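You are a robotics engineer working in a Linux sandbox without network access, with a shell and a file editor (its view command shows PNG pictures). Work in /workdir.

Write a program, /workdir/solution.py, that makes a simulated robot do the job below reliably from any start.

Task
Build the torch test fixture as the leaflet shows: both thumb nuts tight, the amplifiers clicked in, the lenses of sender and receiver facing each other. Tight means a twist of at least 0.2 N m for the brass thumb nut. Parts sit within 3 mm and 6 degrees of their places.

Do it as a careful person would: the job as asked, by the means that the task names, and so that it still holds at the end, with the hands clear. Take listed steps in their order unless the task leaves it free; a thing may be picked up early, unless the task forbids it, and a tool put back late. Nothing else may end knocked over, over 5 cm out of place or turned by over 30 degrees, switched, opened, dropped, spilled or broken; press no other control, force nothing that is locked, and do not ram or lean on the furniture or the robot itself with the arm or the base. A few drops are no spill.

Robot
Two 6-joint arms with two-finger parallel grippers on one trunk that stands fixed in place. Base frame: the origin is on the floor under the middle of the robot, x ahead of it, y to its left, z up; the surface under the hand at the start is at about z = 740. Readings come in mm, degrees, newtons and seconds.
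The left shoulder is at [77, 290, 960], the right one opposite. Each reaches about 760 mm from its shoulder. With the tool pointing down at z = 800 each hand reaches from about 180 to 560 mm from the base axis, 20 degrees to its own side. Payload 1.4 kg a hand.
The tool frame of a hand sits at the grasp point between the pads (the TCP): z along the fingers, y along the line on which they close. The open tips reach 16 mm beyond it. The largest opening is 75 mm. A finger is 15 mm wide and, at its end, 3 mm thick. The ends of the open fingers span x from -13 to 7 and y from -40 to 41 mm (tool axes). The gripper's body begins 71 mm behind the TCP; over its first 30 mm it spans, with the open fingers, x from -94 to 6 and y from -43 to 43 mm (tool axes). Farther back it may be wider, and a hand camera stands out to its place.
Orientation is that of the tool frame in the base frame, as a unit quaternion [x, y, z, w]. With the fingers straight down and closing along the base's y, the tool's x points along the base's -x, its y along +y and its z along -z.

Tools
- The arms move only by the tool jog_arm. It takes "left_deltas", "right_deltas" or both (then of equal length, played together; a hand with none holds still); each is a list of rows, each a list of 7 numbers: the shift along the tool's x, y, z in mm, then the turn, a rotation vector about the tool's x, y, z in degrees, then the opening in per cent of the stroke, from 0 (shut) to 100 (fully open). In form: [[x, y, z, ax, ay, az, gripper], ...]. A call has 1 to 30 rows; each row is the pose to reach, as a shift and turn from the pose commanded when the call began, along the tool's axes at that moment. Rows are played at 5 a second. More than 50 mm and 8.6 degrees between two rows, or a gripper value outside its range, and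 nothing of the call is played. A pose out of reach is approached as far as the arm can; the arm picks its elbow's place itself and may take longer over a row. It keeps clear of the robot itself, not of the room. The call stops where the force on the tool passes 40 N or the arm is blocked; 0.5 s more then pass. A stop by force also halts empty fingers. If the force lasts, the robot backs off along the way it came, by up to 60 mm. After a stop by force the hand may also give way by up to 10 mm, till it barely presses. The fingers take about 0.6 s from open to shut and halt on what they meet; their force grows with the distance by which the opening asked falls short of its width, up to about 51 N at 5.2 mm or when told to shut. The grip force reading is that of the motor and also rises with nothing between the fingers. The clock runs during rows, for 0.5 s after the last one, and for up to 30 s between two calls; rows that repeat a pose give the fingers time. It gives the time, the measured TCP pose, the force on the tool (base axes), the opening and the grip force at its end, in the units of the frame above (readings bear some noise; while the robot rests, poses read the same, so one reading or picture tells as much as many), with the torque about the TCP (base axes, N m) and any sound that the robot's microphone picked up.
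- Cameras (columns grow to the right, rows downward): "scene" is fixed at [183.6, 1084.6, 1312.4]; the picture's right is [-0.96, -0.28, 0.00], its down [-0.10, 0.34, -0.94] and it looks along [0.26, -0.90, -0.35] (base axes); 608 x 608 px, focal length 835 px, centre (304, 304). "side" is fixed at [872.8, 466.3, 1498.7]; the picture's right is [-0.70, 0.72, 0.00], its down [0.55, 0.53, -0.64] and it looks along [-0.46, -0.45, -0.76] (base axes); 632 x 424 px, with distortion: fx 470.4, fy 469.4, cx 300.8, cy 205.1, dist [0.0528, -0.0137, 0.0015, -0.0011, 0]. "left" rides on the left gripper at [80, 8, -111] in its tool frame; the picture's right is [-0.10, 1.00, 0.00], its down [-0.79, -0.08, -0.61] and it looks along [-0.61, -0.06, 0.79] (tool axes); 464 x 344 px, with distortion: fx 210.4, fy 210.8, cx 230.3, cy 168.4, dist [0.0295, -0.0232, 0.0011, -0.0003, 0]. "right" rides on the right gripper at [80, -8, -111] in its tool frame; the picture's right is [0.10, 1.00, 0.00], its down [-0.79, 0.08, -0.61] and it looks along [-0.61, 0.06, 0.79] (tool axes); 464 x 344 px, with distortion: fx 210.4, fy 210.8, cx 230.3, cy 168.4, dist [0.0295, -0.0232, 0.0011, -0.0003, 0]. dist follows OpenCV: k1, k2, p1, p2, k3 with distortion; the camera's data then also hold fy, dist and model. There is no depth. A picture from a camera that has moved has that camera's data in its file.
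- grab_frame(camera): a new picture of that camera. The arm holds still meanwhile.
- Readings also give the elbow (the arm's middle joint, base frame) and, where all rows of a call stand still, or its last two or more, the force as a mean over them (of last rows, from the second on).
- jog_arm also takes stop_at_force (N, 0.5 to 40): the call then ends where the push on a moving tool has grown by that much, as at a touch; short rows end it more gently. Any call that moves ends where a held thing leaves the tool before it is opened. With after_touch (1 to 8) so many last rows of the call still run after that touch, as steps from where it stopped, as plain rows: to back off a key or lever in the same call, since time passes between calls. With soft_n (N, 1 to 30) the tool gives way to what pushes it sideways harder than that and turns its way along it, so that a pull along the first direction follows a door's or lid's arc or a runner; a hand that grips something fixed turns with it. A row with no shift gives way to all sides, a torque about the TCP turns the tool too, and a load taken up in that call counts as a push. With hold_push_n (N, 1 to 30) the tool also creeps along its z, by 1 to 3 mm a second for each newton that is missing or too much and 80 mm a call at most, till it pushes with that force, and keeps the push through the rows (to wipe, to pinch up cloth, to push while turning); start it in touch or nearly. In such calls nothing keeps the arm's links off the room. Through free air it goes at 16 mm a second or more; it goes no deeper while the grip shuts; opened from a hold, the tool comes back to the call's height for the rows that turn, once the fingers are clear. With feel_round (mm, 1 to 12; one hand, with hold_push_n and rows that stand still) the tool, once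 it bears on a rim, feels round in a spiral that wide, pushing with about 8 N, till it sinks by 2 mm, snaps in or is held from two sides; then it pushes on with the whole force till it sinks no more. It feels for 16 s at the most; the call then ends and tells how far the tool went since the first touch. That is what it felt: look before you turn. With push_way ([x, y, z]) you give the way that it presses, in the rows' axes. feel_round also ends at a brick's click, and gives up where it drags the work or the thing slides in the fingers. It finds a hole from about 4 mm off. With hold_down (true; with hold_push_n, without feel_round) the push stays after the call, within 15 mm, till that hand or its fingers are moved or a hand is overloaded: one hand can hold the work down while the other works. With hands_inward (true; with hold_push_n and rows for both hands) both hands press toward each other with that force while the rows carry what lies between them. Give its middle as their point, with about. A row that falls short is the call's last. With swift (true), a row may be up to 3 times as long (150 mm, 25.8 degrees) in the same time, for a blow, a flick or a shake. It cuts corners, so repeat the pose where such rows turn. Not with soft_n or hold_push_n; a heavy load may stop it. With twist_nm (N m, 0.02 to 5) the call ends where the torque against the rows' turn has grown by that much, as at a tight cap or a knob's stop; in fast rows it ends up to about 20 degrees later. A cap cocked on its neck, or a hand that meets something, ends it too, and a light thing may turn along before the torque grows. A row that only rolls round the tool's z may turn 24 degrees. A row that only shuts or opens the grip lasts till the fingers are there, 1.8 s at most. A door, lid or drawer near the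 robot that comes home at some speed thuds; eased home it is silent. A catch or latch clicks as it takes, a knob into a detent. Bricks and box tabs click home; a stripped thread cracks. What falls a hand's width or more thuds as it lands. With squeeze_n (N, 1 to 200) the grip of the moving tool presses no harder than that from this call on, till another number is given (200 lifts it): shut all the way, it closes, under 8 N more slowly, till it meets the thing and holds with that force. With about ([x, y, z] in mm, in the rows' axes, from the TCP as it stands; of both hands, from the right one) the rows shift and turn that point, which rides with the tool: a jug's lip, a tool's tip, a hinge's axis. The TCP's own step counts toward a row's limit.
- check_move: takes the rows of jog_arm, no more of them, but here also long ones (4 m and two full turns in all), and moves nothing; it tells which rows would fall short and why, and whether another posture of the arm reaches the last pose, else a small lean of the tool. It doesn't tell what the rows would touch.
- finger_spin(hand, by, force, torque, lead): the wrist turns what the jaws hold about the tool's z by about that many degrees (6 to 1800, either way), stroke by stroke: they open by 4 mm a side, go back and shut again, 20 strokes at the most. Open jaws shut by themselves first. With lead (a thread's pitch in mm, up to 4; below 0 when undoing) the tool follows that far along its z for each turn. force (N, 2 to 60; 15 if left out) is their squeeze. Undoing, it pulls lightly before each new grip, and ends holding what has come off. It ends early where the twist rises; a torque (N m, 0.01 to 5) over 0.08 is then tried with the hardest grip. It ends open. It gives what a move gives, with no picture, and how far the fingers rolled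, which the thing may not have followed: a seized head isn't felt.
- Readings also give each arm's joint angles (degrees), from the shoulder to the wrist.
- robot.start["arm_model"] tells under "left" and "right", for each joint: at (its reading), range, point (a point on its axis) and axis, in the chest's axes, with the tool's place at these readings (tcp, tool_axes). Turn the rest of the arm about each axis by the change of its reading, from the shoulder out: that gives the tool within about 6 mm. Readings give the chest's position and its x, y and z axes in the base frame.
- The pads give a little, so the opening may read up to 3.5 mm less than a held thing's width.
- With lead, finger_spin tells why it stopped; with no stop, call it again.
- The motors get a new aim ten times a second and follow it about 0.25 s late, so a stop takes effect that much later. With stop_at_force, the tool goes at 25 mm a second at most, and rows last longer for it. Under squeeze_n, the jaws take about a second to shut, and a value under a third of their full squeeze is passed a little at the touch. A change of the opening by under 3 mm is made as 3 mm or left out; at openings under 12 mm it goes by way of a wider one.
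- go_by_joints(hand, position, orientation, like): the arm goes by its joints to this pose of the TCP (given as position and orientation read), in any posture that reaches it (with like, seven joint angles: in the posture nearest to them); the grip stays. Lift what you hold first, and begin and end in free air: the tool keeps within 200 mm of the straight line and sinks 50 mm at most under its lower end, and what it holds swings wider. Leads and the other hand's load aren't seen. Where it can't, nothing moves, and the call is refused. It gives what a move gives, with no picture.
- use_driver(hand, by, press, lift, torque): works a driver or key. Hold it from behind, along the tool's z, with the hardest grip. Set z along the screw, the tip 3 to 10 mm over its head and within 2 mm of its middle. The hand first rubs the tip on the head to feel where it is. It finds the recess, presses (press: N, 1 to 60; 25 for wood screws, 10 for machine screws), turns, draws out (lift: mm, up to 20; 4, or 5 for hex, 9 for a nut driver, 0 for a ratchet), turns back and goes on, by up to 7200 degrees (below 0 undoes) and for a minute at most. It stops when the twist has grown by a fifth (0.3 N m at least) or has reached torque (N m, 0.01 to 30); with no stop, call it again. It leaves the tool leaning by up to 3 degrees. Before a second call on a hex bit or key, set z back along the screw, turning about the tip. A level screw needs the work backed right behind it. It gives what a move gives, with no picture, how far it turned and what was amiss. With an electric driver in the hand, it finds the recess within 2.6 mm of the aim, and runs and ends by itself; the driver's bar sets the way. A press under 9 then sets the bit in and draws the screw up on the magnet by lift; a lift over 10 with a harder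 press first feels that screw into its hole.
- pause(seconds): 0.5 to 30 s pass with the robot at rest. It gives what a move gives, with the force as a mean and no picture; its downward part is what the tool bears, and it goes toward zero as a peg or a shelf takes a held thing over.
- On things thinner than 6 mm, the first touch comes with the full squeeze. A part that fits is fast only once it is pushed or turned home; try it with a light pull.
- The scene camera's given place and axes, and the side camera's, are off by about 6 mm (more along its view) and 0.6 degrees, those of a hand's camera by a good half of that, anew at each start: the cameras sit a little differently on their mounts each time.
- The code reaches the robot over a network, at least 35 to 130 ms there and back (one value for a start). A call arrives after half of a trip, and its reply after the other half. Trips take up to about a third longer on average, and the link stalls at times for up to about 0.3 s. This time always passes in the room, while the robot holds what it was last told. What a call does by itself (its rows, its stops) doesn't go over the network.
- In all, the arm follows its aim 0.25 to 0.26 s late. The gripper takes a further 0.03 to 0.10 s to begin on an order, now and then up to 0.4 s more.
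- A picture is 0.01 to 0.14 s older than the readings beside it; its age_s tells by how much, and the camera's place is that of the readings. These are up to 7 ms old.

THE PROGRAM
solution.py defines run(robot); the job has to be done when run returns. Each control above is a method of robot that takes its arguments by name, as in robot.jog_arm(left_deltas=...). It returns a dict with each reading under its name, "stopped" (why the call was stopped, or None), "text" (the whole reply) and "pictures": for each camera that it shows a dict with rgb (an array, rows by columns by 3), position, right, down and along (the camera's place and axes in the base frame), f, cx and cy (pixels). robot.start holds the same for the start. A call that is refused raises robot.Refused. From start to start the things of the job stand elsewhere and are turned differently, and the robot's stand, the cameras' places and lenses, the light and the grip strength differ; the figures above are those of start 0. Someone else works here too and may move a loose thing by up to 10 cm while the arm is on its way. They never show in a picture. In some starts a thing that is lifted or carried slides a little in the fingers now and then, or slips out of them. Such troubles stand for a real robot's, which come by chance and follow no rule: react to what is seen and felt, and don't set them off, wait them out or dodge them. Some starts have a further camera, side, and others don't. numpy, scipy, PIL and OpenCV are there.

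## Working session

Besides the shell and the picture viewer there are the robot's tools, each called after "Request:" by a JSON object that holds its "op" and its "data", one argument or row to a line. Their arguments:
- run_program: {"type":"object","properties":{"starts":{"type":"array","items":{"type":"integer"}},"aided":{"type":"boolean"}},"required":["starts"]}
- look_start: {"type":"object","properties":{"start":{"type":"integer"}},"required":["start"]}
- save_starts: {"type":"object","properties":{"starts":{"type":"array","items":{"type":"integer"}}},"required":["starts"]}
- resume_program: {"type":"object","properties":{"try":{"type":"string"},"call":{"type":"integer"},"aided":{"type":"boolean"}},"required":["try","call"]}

Start 0 reads:
time_s: 0.0
left_position: [308.8, 129.8, 965.0]
left_orientation: [0.003, 1.0, 0.001, 0.002]
left_contact_force: [0.2, 0.7, 0.2]
left_moment: [0.0, -0.02, 0.01]
left_opening: 74.9
left_finger_force: 0.0
left_joint angles: [30.3, 14.6, 0.0, 91.4, 73.9, 90.2, 29.9]
left_elbow: [135.0, 255.9, 1215.0]
right_position: [369.7, -224.9, 965.7]
right_orientation: [-0.005, 1.0, 0.005, 0.0]
right_contact_force: [0.0, 0.2, 0.8]
right_moment: [0.01, -0.02, 0.01]
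right_opening: 74.9
right_finger_force: 0.0
right_joint angles: [11.8, 19.6, 0.0, 84.7, 75.5, 89.4, 11.2]
right_elbow: [165.9, -277.8, 1209.1]
chest position: [-0.1, -0.0, 960.0]
chest axes: [[1.0, -0.0002, 0.0], [0.0002, 1.0, 0.0], [0.0, 0.0, 1.0]]
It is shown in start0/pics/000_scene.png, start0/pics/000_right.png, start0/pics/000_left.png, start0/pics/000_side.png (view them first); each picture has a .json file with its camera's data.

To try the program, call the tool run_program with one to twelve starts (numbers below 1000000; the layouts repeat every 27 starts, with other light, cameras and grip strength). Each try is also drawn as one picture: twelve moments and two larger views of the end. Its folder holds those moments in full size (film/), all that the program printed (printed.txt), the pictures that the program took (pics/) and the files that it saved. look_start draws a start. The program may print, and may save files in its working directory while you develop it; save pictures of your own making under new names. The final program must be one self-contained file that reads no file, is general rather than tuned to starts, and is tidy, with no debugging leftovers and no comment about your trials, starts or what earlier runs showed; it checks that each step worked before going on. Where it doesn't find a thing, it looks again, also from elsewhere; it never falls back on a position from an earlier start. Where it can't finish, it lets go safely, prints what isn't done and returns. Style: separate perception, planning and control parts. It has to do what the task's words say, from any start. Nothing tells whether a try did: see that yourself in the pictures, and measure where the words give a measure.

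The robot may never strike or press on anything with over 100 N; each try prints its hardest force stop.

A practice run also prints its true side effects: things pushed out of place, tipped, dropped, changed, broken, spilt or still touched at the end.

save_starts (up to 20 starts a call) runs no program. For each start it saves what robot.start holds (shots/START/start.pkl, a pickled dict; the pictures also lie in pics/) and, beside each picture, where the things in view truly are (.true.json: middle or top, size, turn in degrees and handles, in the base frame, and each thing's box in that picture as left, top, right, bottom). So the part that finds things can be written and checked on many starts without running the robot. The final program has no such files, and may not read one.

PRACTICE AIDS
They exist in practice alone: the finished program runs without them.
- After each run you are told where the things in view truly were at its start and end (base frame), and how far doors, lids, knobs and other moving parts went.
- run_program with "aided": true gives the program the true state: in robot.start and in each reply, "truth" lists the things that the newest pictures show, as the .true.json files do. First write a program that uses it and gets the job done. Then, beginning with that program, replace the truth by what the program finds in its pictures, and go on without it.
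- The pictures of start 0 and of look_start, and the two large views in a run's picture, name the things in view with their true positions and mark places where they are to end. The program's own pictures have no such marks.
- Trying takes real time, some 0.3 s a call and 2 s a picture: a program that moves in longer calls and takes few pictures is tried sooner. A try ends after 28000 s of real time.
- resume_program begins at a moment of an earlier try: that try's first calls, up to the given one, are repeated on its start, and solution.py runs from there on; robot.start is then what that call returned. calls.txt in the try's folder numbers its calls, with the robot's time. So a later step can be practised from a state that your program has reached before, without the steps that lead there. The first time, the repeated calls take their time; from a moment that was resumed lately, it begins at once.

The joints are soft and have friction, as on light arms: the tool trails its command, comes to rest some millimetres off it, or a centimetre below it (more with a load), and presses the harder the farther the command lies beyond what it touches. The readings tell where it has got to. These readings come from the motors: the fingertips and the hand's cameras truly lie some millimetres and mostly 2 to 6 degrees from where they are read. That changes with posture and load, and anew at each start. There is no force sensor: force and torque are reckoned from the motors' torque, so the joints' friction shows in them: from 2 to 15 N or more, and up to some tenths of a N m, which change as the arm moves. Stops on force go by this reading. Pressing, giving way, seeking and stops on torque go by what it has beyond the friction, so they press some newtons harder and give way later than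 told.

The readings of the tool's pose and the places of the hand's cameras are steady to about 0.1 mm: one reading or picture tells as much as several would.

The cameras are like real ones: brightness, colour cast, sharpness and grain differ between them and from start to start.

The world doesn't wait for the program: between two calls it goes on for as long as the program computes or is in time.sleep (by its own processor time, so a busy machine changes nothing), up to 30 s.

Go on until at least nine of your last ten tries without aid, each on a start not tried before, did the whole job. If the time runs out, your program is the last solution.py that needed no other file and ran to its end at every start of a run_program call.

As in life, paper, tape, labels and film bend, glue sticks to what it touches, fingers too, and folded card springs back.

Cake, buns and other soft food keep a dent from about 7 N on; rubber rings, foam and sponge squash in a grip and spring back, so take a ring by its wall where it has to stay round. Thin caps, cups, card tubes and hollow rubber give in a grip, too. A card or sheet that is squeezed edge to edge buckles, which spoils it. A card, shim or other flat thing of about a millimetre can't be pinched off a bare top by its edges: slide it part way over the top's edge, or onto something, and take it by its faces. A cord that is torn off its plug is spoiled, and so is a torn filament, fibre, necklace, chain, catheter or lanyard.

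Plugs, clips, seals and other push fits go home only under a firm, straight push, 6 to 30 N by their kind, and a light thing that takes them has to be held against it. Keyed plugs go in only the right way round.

```bash
cd /workdir; ls -laR . | head -60; cat start0/pics/*.json
```

```text
.:
total 16
drwxr-xr-x  4 agent agent 4096 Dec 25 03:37 .
drwxr-xr-x 22 root  root  4096 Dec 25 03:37 ..
drwxr-xr-x  2 agent agent 4096 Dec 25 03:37 pics
drwxr-xr-x  3 agent agent 4096 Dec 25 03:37 start0

./pics:
total 8
drwxr-xr-x 2 agent agent 4096 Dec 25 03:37 .
drwxr-xr-x 4 agent agent 4096 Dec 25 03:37 ..

./start0:
total 12
drwxr-xr-x 3 agent agent 4096 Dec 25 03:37 .
drwxr-xr-x 4 agent agent 4096 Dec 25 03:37 ..
drwxr-xr-x 2 agent agent 4096 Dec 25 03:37 pics

./start0/pics:
total 1456
drwxr-xr-x 2 agent agent   4096 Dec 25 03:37 .
drwxr-xr-x 3 agent agent   4096 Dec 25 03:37 ..
-rw-r--r-- 1 agent agent    276 Jan  1  1970 000_left.json
-rw-r--r-- 1 agent agent 226188 Jan  1  1970 000_left.png
-rw-r--r-- 1 agent agent    274 Jan  1  1970 000_right.json
-rw-r--r-- 1 agent agent 227368 Jan  1  1970 000_right.png
-rw-r--r-- 1 agent agent    198 Jan  1  1970 000_scene.json
-rw-r--r-- 1 agent agent 545325 Jan  1  1970 000_scene.png
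-rw-r--r-- 1 agent agent    275 Jan  1  1970 000_side.json
-rw-r--r-- 1 agent agent 457324 Jan  1  1970 000_side.png
{"position": [228.6, 138.1, 1076.0], "right": [0.1054, 0.9944, 0.0052], "down": [0.7848, -0.0863, 0.6138], "along": [0.6108, -0.0605, -0.7895], "f": 210.4, "cx": 230.3, "cy": 168.4, "fy": 210.8, "dist": [0.0295, -0.0232, 0.0011, -0.0003, 0], "model": "radial", "age_s": 0.052}{"position": [288.8, -234.6, 1076.5], "right": [-0.1078, 0.9941, 0.013], "down": [0.7859, 0.0771, 0.6136], "along": [0.609, 0.0764, -0.7895], "f": 210.4, "cx": 230.3, "cy": 168.4, "fy": 210.8, "dist": [0.0295, -0.0232, 0.0011, -0.0003, 0], "model": "radial", "age_s": 0.049}{"position": [183.6, 1084.6, 1312.4], "right": [-0.9611, -0.2761, 0.0], "down": [-0.0978, 0.3404, -0.9352], "along": [0.2582, -0.8988, -0.3541], "f": 835.2, "cx": 304.0, "cy": 304.0, "age_s": 0.047}{"position": [872.8, 466.3, 1498.7], "right": [-0.6989, 0.7152, 0.0], "down": [0.5466, 0.5341, -0.6449], "along": [-0.4613, -0.4507, -0.7643], "f": 470.4, "cx": 300.8, "cy": 205.1, "fy": 469.4, "dist": [0.0528, -0.0137, 0.0015, -0.0011, 0], "model": "radial", "age_s": 0.036}
```

View /workdir/start0/pics/000_scene.png

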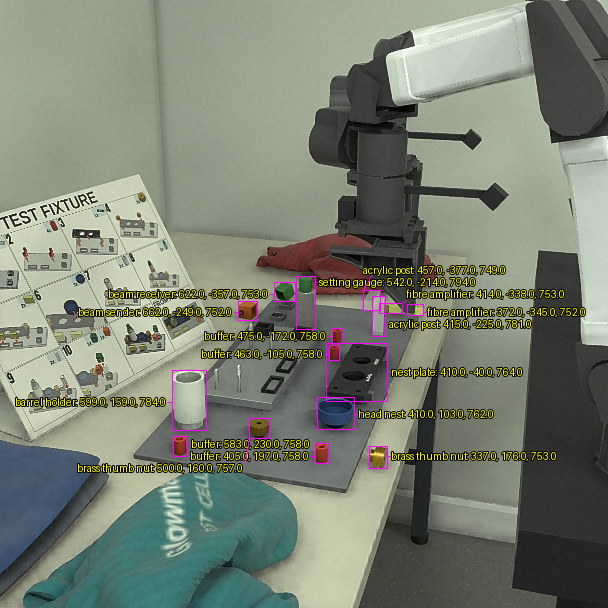

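View /workdir/start0/pics/000_right.png

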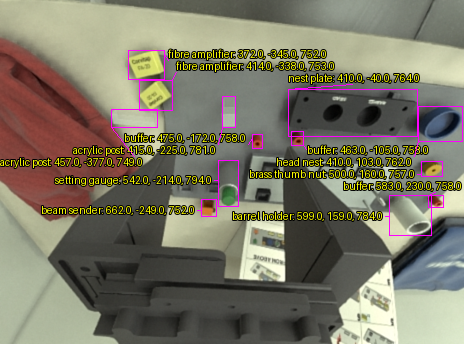

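View /workdir/start0/pics/000_left.png

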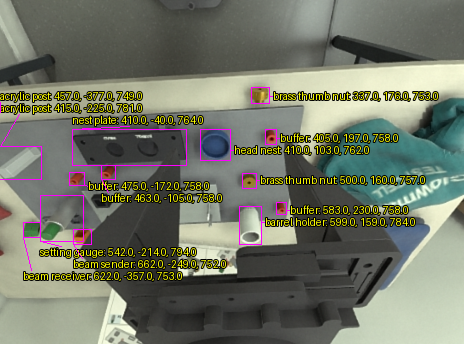

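View /workdir/start0/pics/000_side.png

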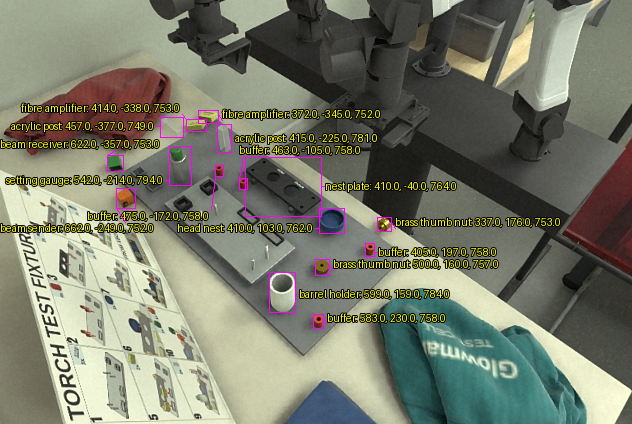

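Request:
{"op": "save_starts", "data": {
  "starts": [0,1,2,3,4,5,6,7,8,9,10,11,12,13,14,15,16,17,18,19]
}}

```text
shots/0: start.pkl, pics/000_scene.true.json, pics/000_right.true.json, pics/000_left.true.json, pics/000_side.true.json
shots/1: start.pkl, pics/000_scene.true.json, pics/000_right.true.json, pics/000_left.true.json, pics/000_side.true.json
shots/2: start.pkl, pics/000_scene.true.json, pics/000_right.true.json, pics/000_left.true.json, pics/000_side.true.json
shots/3: start.pkl, pics/000_scene.true.json, pics/000_right.true.json, pics/000_left.true.json, pics/000_side.true.json
shots/4: start.pkl, pics/000_scene.true.json, pics/000_right.true.json, pics/000_left.true.json, pics/000_side.true.json
shots/5: start.pkl, pics/000_scene.true.json, pics/000_right.true.json, pics/000_left.true.json, pics/000_side.true.json
shots/6: start.pkl, pics/000_scene.true.json, pics/000_right.true.json, pics/000_left.true.json, pics/000_side.true.json
shots/7: start.pkl, pics/000_scene.true.json, pics/000_right.true.json, pics/000_left.true.json, pics/000_side.true.json
shots/8: start.pkl, pics/000_scene.true.json, pics/000_right.true.json, pics/000_left.true.json, pics/000_side.true.json
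shots/9: start.pkl, pics/000_scene.true.json, pics/000_right.true.json, pics/000_left.true.json, pics/000_side.true.json
shots/10: start.pkl, pics/000_scene.true.json, pics/000_right.true.json, pics/000_left.true.json, pics/000_side.true.json
shots/11: start.pkl, pics/000_scene.true.json, pics/000_right.true.json, pics/000_left.true.json, pics/000_side.true.json
shots/12: start.pkl, pics/000_scene.true.json, pics/000_right.true.json, pics/000_left.true.json, pics/000_side.true.json
shots/13: start.pkl, pics/000_scene.true.json, pics/000_right.true.json, pics/000_left.true.json, pics/000_side.true.json
shots/14: start.pkl, pics/000_scene.true.json, pics/000_right.true.json, pics/000_left.true.json, pics/000_side.true.json
shots/15: start.pkl, pics/000_scene.true.json, pics/000_right.true.json, pics/000_left.true.json, pics/000_side.true.json
shots/16: start.pkl, pics/000_scene.true.json, pics/000_right.true.json, pics/000_left.true.json, pics/000_side.true.json
shots/17: start.pkl, pics/000_scene.true.json, pics/000_right.true.json, pics/000_left.true.json, pics/000_side.true.json
shots/18: start.pkl, pics/000_scene.true.json, pics/000_right.true.json, pics/000_left.true.json, pics/000_side.true.json
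shots/19: start.pkl, pics/000_scene.true.json, pics/000_right.true.json, pics/000_left.true.json, pics/000_side.true.json
```

```bash
cd /workdir; ls shots shots/0 shots/0/pics; cat shots/0/pics/*scene*.true.json; nproc; free -g; python3 -V; pip list 2>/dev/null
```

```text
shots:
0
1
10
11
12
13
14
15
16
17
18
19
2
3
4
5
6
7
8
9

shots/0:
pics
start.pkl

shots/0/pics:
000_left.json
000_left.png
000_left.true.json
000_right.json
000_right.png
000_right.true.json
000_scene.json
000_scene.png
000_scene.true.json
000_side.json
000_side.png
000_side.true.json
{"time_s": 0.0, "things": [{"name": "buffer", "centre": [475.0, -172.0, 758.0], "size": [16.0, 16.0, 20.0], "yaw": -26.0, "tilt": 0, "foot_top_z": [748.0, 768.0], "box": [332, 328, 342, 343]}, {"name": "buffer", "centre": [463.0, -105.0, 758.0], "size": [16.0, 16.0, 20.0], "yaw": 111.0, "tilt": 0, "foot_top_z": [748.0, 768.0], "box": [329, 345, 339, 360]}, {"name": "buffer", "centre": [583.0, 230.0, 758.0], "size": [16.0, 16.0, 20.0], "yaw": -21.0, "tilt": 0, "foot_top_z": [748.0, 768.0], "box": [173, 436, 187, 456]}, {"name": "buffer", "centre": [405.0, 197.0, 758.0], "size": [16.0, 16.0, 20.0], "yaw": -108.0, "tilt": 0, "foot_top_z": [748.0, 768.0], "box": [315, 443, 328, 463]}, {"name": "nest plate", "centre": [410.0, -40.0, 764.0], "size": [176.0, 56.0, 8.0], "yaw": -90.0, "tilt": 0, "foot_top_z": [760.0, 768.0], "box": [326, 343, 387, 401]}, {"name": "barrel holder", "centre": [599.0, 159.0, 784.0], "size": [42.0, 42.0, 72.0], "yaw": -32.0, "tilt": 0, "foot_top_z": [748.0, 820.0], "box": [172, 370, 206, 430]}, {"name": "head nest", "centre": [410.0, 103.0, 762.0], "size": [50.0, 50.0, 28.0], "yaw": -90.0, "tilt": 0, "foot_top_z": [748.0, 776.0], "box": [317, 397, 354, 429]}, {"name": "setting gauge", "centre": [542.0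, -214.0, 794.0], "size": [33.0, 33.0, 92.0], "yaw": -109.0, "tilt": 0, "foot_top_z": [748.0, 840.0], "box": [296, 276, 315, 329]}, {"name": "acrylic post", "centre": [415.0, -225.0, 781.0], "size": [18.0, 18.0, 66.0], "yaw": -173.0, "tilt": 0, "foot_top_z": [748.0, 814.0], "box": [372, 296, 385, 336]}, {"name": "beam sender", "centre": [662.0, -249.0, 752.0], "size": [25.0, 32.0, 26.0], "yaw": 175.0, "tilt": 90, "foot_top_z": [740.0, 765.0], "box": [238, 301, 257, 320]}, {"name": "acrylic post", "centre": [457.0, -377.0, 749.0], "size": [18.0, 18.0, 66.0], "yaw": 99.0, "tilt": 90, "foot_top_z": [740.0, 758.0], "box": [363, 290, 380, 310]}, {"name": "beam receiver", "centre": [622.0, -357.0, 753.0], "size": [25.0, 32.0, 26.0], "yaw": 152.0, "tilt": 67, "foot_top_z": [734.0, 773.0], "box": [274, 282, 295, 301]}, {"name": "brass thumb nut", "centre": [337.0, 176.0, 753.0], "size": [26.0, 26.0, 18.0], "yaw": -92.0, "tilt": 90, "foot_top_z": [737.0, 768.0], "box": [369, 446, 387, 468]}, {"name": "brass thumb nut", "centre": [500.0, 160.0, 757.0], "size": [26.0, 26.0, 18.0], "yaw": 118.0, "tilt": 0, "foot_top_z": [748.0, 766.0], "box": [249, 418, 269, 438]}, {"name": "fibre amplifier", "centre": [414.0, -338.0, 753.0], "size": [40.0, 14.0, 27.0], "yaw": 130.0, "tilt": 80, "foot_top_z": [740.0, 766.0], "box": [379, 303, 402, 313]}, {"name": "fibre amplifier", "centre": [372.0, -345.0, 752.0], "size": [40.0, 14.0, 27.0], "yaw": -71.0, "tilt": 94, "foot_top_z": [740.0, 764.0], "box": [407, 304, 423, 315]}]}2
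               total        used        free      shared  buff/cache   available
Mem:               3           0           3           0           0           3
Swap:              0           0           0
Python 3.13.15
```

Request:
{"op": "save_starts", "data": {
  "starts": [20,21,22,23,24,25,26]
}}

```text
shots/20: start.pkl, pics/000_scene.true.json, pics/000_right.true.json, pics/000_left.true.json, pics/000_side.true.json
shots/21: start.pkl, pics/000_scene.true.json, pics/000_right.true.json, pics/000_left.true.json, pics/000_side.true.json
shots/22: start.pkl, pics/000_scene.true.json, pics/000_right.true.json, pics/000_left.true.json, pics/000_side.true.json
shots/23: start.pkl, pics/000_scene.true.json, pics/000_right.true.json, pics/000_left.true.json, pics/000_side.true.json
shots/24: start.pkl, pics/000_scene.true.json, pics/000_right.true.json, pics/000_left.true.json, pics/000_side.true.json
shots/25: start.pkl, pics/000_scene.true.json, pics/000_right.true.json, pics/000_left.true.json, pics/000_side.true.json
shots/26: start.pkl, pics/000_scene.true.json, pics/000_right.true.json, pics/000_left.true.json, pics/000_side.true.json
```

```bash
cd /workdir; python3 -c "
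import pickle,numpy,scipy,cv2,PIL
print(numpy.__version__,scipy.__version__,cv2.__version__,PIL.__version__)
s=pickle.load(open('shots/0/start.pkl','rb'))
for k,v in s.items():
    if k=='pictures':
        for c,p in v.items(): print(c,{a:(b.shape if hasattr(b,'shape') and b.ndim>1 else b) for a,b in p.items()})
    else: print(k,repr(v))
"; python3 -c "help('modules')" 2>/dev/null | tail -80; which gcc g++ cc
```

```text
2.3.5 1.16.1 4.12.0 12.3.0
stopped None
text 'time_s: 0.0\nleft_position: [308.8, 129.8, 965.0]\nleft_orientation: [0.003, 1.0, 0.001, 0.002]\nleft_contact_force: [0.2, 0.7, 0.2]\nleft_moment: [0.0, -0.02, 0.01]\nleft_opening: 74.9\nleft_finger_force: 0.0\nleft_joint angles: [30.3, 14.6, 0.0, 91.4, 73.9, 90.2, 29.9]\nleft_elbow: [135.0, 255.9, 1215.0]\nright_position: [369.7, -224.9, 965.7]\nright_orientation: [-0.005, 1.0, 0.005, 0.0]\nright_contact_force: [0.0, 0.2, 0.8]\nright_moment: [0.01, -0.02, 0.01]\nright_opening: 74.9\nright_finger_force: 0.0\nright_joint angles: [11.8, 19.6, 0.0, 84.7, 75.5, 89.4, 11.2]\nright_elbow: [165.9, -277.8, 1209.1]\nchest position: [-0.1, -0.0, 960.0]\nchest axes: [[1.0, -0.0002, 0.0], [0.0002, 1.0, 0.0], [0.0, 0.0, 1.0]]'
time_s 0.0
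left_position [308.8, 129.8, 965.0]
left_orientation [0.003, 1.0, 0.001, 0.002]
left_contact_force [0.2, 0.7, 0.2]
left_moment [0.0, -0.02, 0.01]
left_opening 74.9
left_finger_force 0.0
left_joint angles [30.3, 14.6, 0.0, 91.4, 73.9, 90.2, 29.9]
left_elbow [135.0, 255.9, 1215.0]
right_position [369.7, -224.9, 965.7]
right_orientation [-0.005, 1.0, 0.005, 0.0]
right_contact_force [0.0, 0.2, 0.8]
right_moment [0.01, -0.02, 0.01]
right_opening 74.9
right_finger_force 0.0
right_joint angles [11.8, 19.6, 0.0, 84.7, 75.5, 89.4, 11.2]
right_elbow [165.9, -277.8, 1209.1]
chest position [-0.1, -0.0, 960.0]
chest axes [[1.0, -0.0002, 0.0], [0.0002, 1.0, 0.0], [0.0, 0.0, 1.0]]
scene {'position': array([ 183.6, 1084.6, 1312.4]), 'right': array([-0.9611, -0.2761,  0.    ]), 'down': array([-0.0978,  0.3404, -0.9352]), 'along': array([ 0.2582, -0.8988, -0.3541]), 'f': 835.2, 'cx': 304.0, 'cy': 304.0, 'age_s': 0.047, 'rgb': (608, 608, 3)}
right {'position': array([ 288.8, -234.6, 1076.5]), 'right': array([-0.1078,  0.9941,  0.013 ]), 'down': array([0.7859, 0.0771, 0.6136]), 'along': array([ 0.609 ,  0.0764, -0.7895]), 'f': 210.4, 'cx': 230.3, 'cy': 168.4, 'fy': 210.8, 'dist': array([ 0.0295, -0.0232,  0.0011, -0.0003,  0.    ]), 'model': 'radial', 'age_s': 0.049, 'rgb': (344, 464, 3)}
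left {'position': array([ 228.6,  138.1, 1076. ]), 'right': array([0.1054, 0.9944, 0.0052]), 'down': array([ 0.7848, -0.0863,  0.6138]), 'along': array([ 0.6108, -0.0605, -0.7895]), 'f': 210.4, 'cx': 230.3, 'cy': 168.4, 'fy': 210.8, 'dist': array([ 0.0295, -0.0232,  0.0011, -0.0003,  0.    ]), 'model': 'radial', 'age_s': 0.052, 'rgb': (344, 464, 3)}
side {'position': array([ 872.8,  466.3, 1498.7]), 'right': array([-0.6989,  0.7152,  0.    ]), 'down': array([ 0.5466,  0.5341, -0.6449]), 'along': array([-0.4613, -0.4507, -0.7643]), 'f': 470.4, 'cx': 300.8, 'cy': 205.1, 'fy': 469.4, 'dist': array([ 0.0528, -0.0137,  0.0015, -0.0011,  0.    ]), 'model': 'radial', 'age_s': 0.036, 'rgb': (424, 632, 3)}
arm_model {'left': {'at': [30.33, 14.63, 0.0, 91.4, 73.92, 90.22, 29.89], 'range': [[-148.0, 173.0], [-88.0, 118.0], [0.0, 0.0], [2.0, 175.0], [-88.0, 88.0], [2.0, 178.0], [-118.0, 118.0]], 'point': [[60.0, 300.0, -40.9], [77.3, 289.9, 0.0], [77.3, 289.9, 0.0], [134.8, 256.2, 255.4], [352.4, 128.9, 245.5], [386.5, 109.0, 171.5], [352.5, 129.0, 136.2]], 'axis': [[0.0, 0.0, -1.0], [0.505, 0.8631, 0.0], [0.0, 0.0, 0.0], [0.505, 0.8631, 0.0], [0.505, 0.8631, 0.0], [0.8631, -0.505, 0.0009], [-0.0028, -0.0029, 1.0]], 'slides': [False, False, False, False, False, False, False], 'tcp': [308.9, 129.7, 5.1], 'tool_axes': [[-1.0, 0.0076, -0.0028], [0.0076, 1.0, 0.0029], [0.0028, 0.0029, -1.0]]}, 'right': {'at': [11.77, 19.64, 0.0, 84.75, 75.46, 89.4, 11.17], 'range': [[-148.0, 173.0], [-88.0, 118.0], [0.0, 0.0], [2.0, 175.0], [-88.0, 88.0], [2.0, 178.0], [-118.0, 118.0]], 'point': [[60.0, -300.0, -40.9], [79.6, -295.9, 0.0], [79.6, -295.9, 0.0], [166.5, -277.8, 248.6], [413.4, -226.3, 245.9], [452.2, -218.2, 172.0], [413.6, -225.9, 136.6]], 'axis': [[0.0, 0.0, 1.0], [-0.2041, 0.979, 0.0],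 [0.0, 0.0, 0.0], [-0.2041, 0.979, 0.0], [-0.2041, 0.979, 0.0], [-0.979, -0.2041, -0.0027], [0.0005, 0.0108, -0.9999]], 'slides': [False, False, False, False, False, False, False], 'tcp': [369.6, -225.0, 5.5], 'tool_axes': [[-0.9999, -0.0106, -0.0006], [-0.0106, 0.9999, 0.0108], [0.0005, 0.0108, -0.9999]]}}
__future__          _string             fileinput           resource
__hello__           _strptime           fnmatch             rlcompleter
__phello__          _struct             fractions           robot_link
_abc                _suggestions        fsspec              runpy
_aix_support        _symtable           ftplib              sched
_android_support    _sysconfig          functools           scipy
_apple_support      _sysconfigdata__linux_x86_64-linux-gnu gc                  secrets
_ast                _testbuffer         genericpath         select
_asyncio            _testcapi           getopt              selectors
_bisect             _testclinic         getpass             shelve
_blake2             _testclinic_limited gettext             shlex
_bz2                _testexternalinspection glfw                shutil
_codecs             _testimportmultiple glob                signal
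_codecs_cn          _testinternalcapi   graphlib            site
_codecs_hk          _testlimitedcapi    grp                 smtplib
_codecs_iso2022     _testmultiphase     gzip                socket
_codecs_jp          _testsinglephase    hashlib             socketserver
_codecs_kr          _thread             heapq               sqlite3
_codecs_tw          _threading_local    hmac                sre_compile
_collections        _tokenize           html                sre_constants
_collections_abc    _tracemalloc        http                sre_parse
_colorize           _typing             idlelib             ssl
_compat_pickle      _uuid               imaplib             stat
_compression        _warnings           importlib           statistics
_contextvars        _weakref            importlib_resources string
_csv                _weakrefset         inspect             stringprep
_ctypes             _xxtestfuzz         io                  struct
_ctypes_test        _zoneinfo           ipaddress           subprocess
_curses             abc                 itertools           symtable
_curses_panel       absl                json                sys
_datetime           antigravity         keyword             sysconfig
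_dbm                argparse            linecache           syslog
_decimal            array               locale              tabnanny
_elementtree        ast                 logging             tarfile
_functools          asyncio             lzma                tempfile
_gdbm               atexit              mailbox             termios
_hashlib            base64              marshal             test
_heapq              bdb                 math                textwrap
_imp                binascii            mimetypes           this
_interpchannels     bisect              mmap                threading
_interpqueues       builtins            modulefinder        time
_interpreters       bz2                 mujoco              timeit
_io                 cProfile            multiprocessing     tkinter
_ios_support        calendar            netrc               token
_json               cmath               ntpath              tokenize
_locale             cmd                 nturl2path          tomllib
_lsprof             code                numbers             trace
_lzma               codecs              numpy               traceback
_markupbase         codeop              opcode              tracemalloc
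_md5                collections         operator            tty
_multibytecodec     colorsys            optparse            turtle
_multiprocessing    compileall          os                  turtledemo
_opcode             concurrent          pathlib             types
_opcode_metadata    configparser        pdb                 typing
_operator           contextlib          pickle              typing_extensions
_osx_support        contextvars         pickletools         unicodedata
_pickle             copy                pkgutil             unittest
_posixshmem         copyreg             platform            urllib
_posixsubprocess    csv                 plistlib            uuid
_py_abc             ctypes              poplib              venv
_pydatetime         curses              posix               warnings
_pydecimal          cv2                 posixpath           wave
_pyio               dataclasses         pprint              weakref
_pylong             datetime            profile             webbrowser
_pyrepl             dbm                 pstats              wsgiref
_queue              decimal             pty                 xml
_random             difflib             pwd                 xmlrpc
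_sha1               dis                 py_compile          xxlimited
_sha2               doctest             pyclbr              xxlimited_35
_sha3               email               pydoc               xxsubtype
_signal             encodings           pydoc_data          zipapp
_sitebuiltins       ensurepip           pyexpat             zipfile
_socket             enum                queue               zipimport
_sqlite3            errno               quopri              zipp
_sre                etils               random              zlib
_ssl                faulthandler        re                  zoneinfo

Enter any module name to get more help.  Or, type "modules spam" to search
for modules whose name or summary contain the string "spam".
which: no gcc in (/usr/local/sbin:/usr/local/bin:/usr/sbin:/usr/bin:/sbin:/bin)
which: no g++ in (/usr/local/sbin:/usr/local/bin:/usr/sbin:/usr/bin:/sbin:/bin)
which: no cc in (/usr/local/sbin:/usr/local/bin:/usr/sbin:/usr/bin:/sbin:/bin)
```

```bash
cd /workdir; mkdir -p v; python3 -c "
from PIL import Image
im=Image.open('shots/0/pics/000_scene.png').crop((0,160,440,510)).resize((1320,1050),Image.LANCZOS); im.save('v/a.png')
im=Image.open('shots/0/pics/000_side.png').rotate(180).resize((1580,1060),Image.LANCZOS); im.save('v/b.png')
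"
```

```text
(no output)
```

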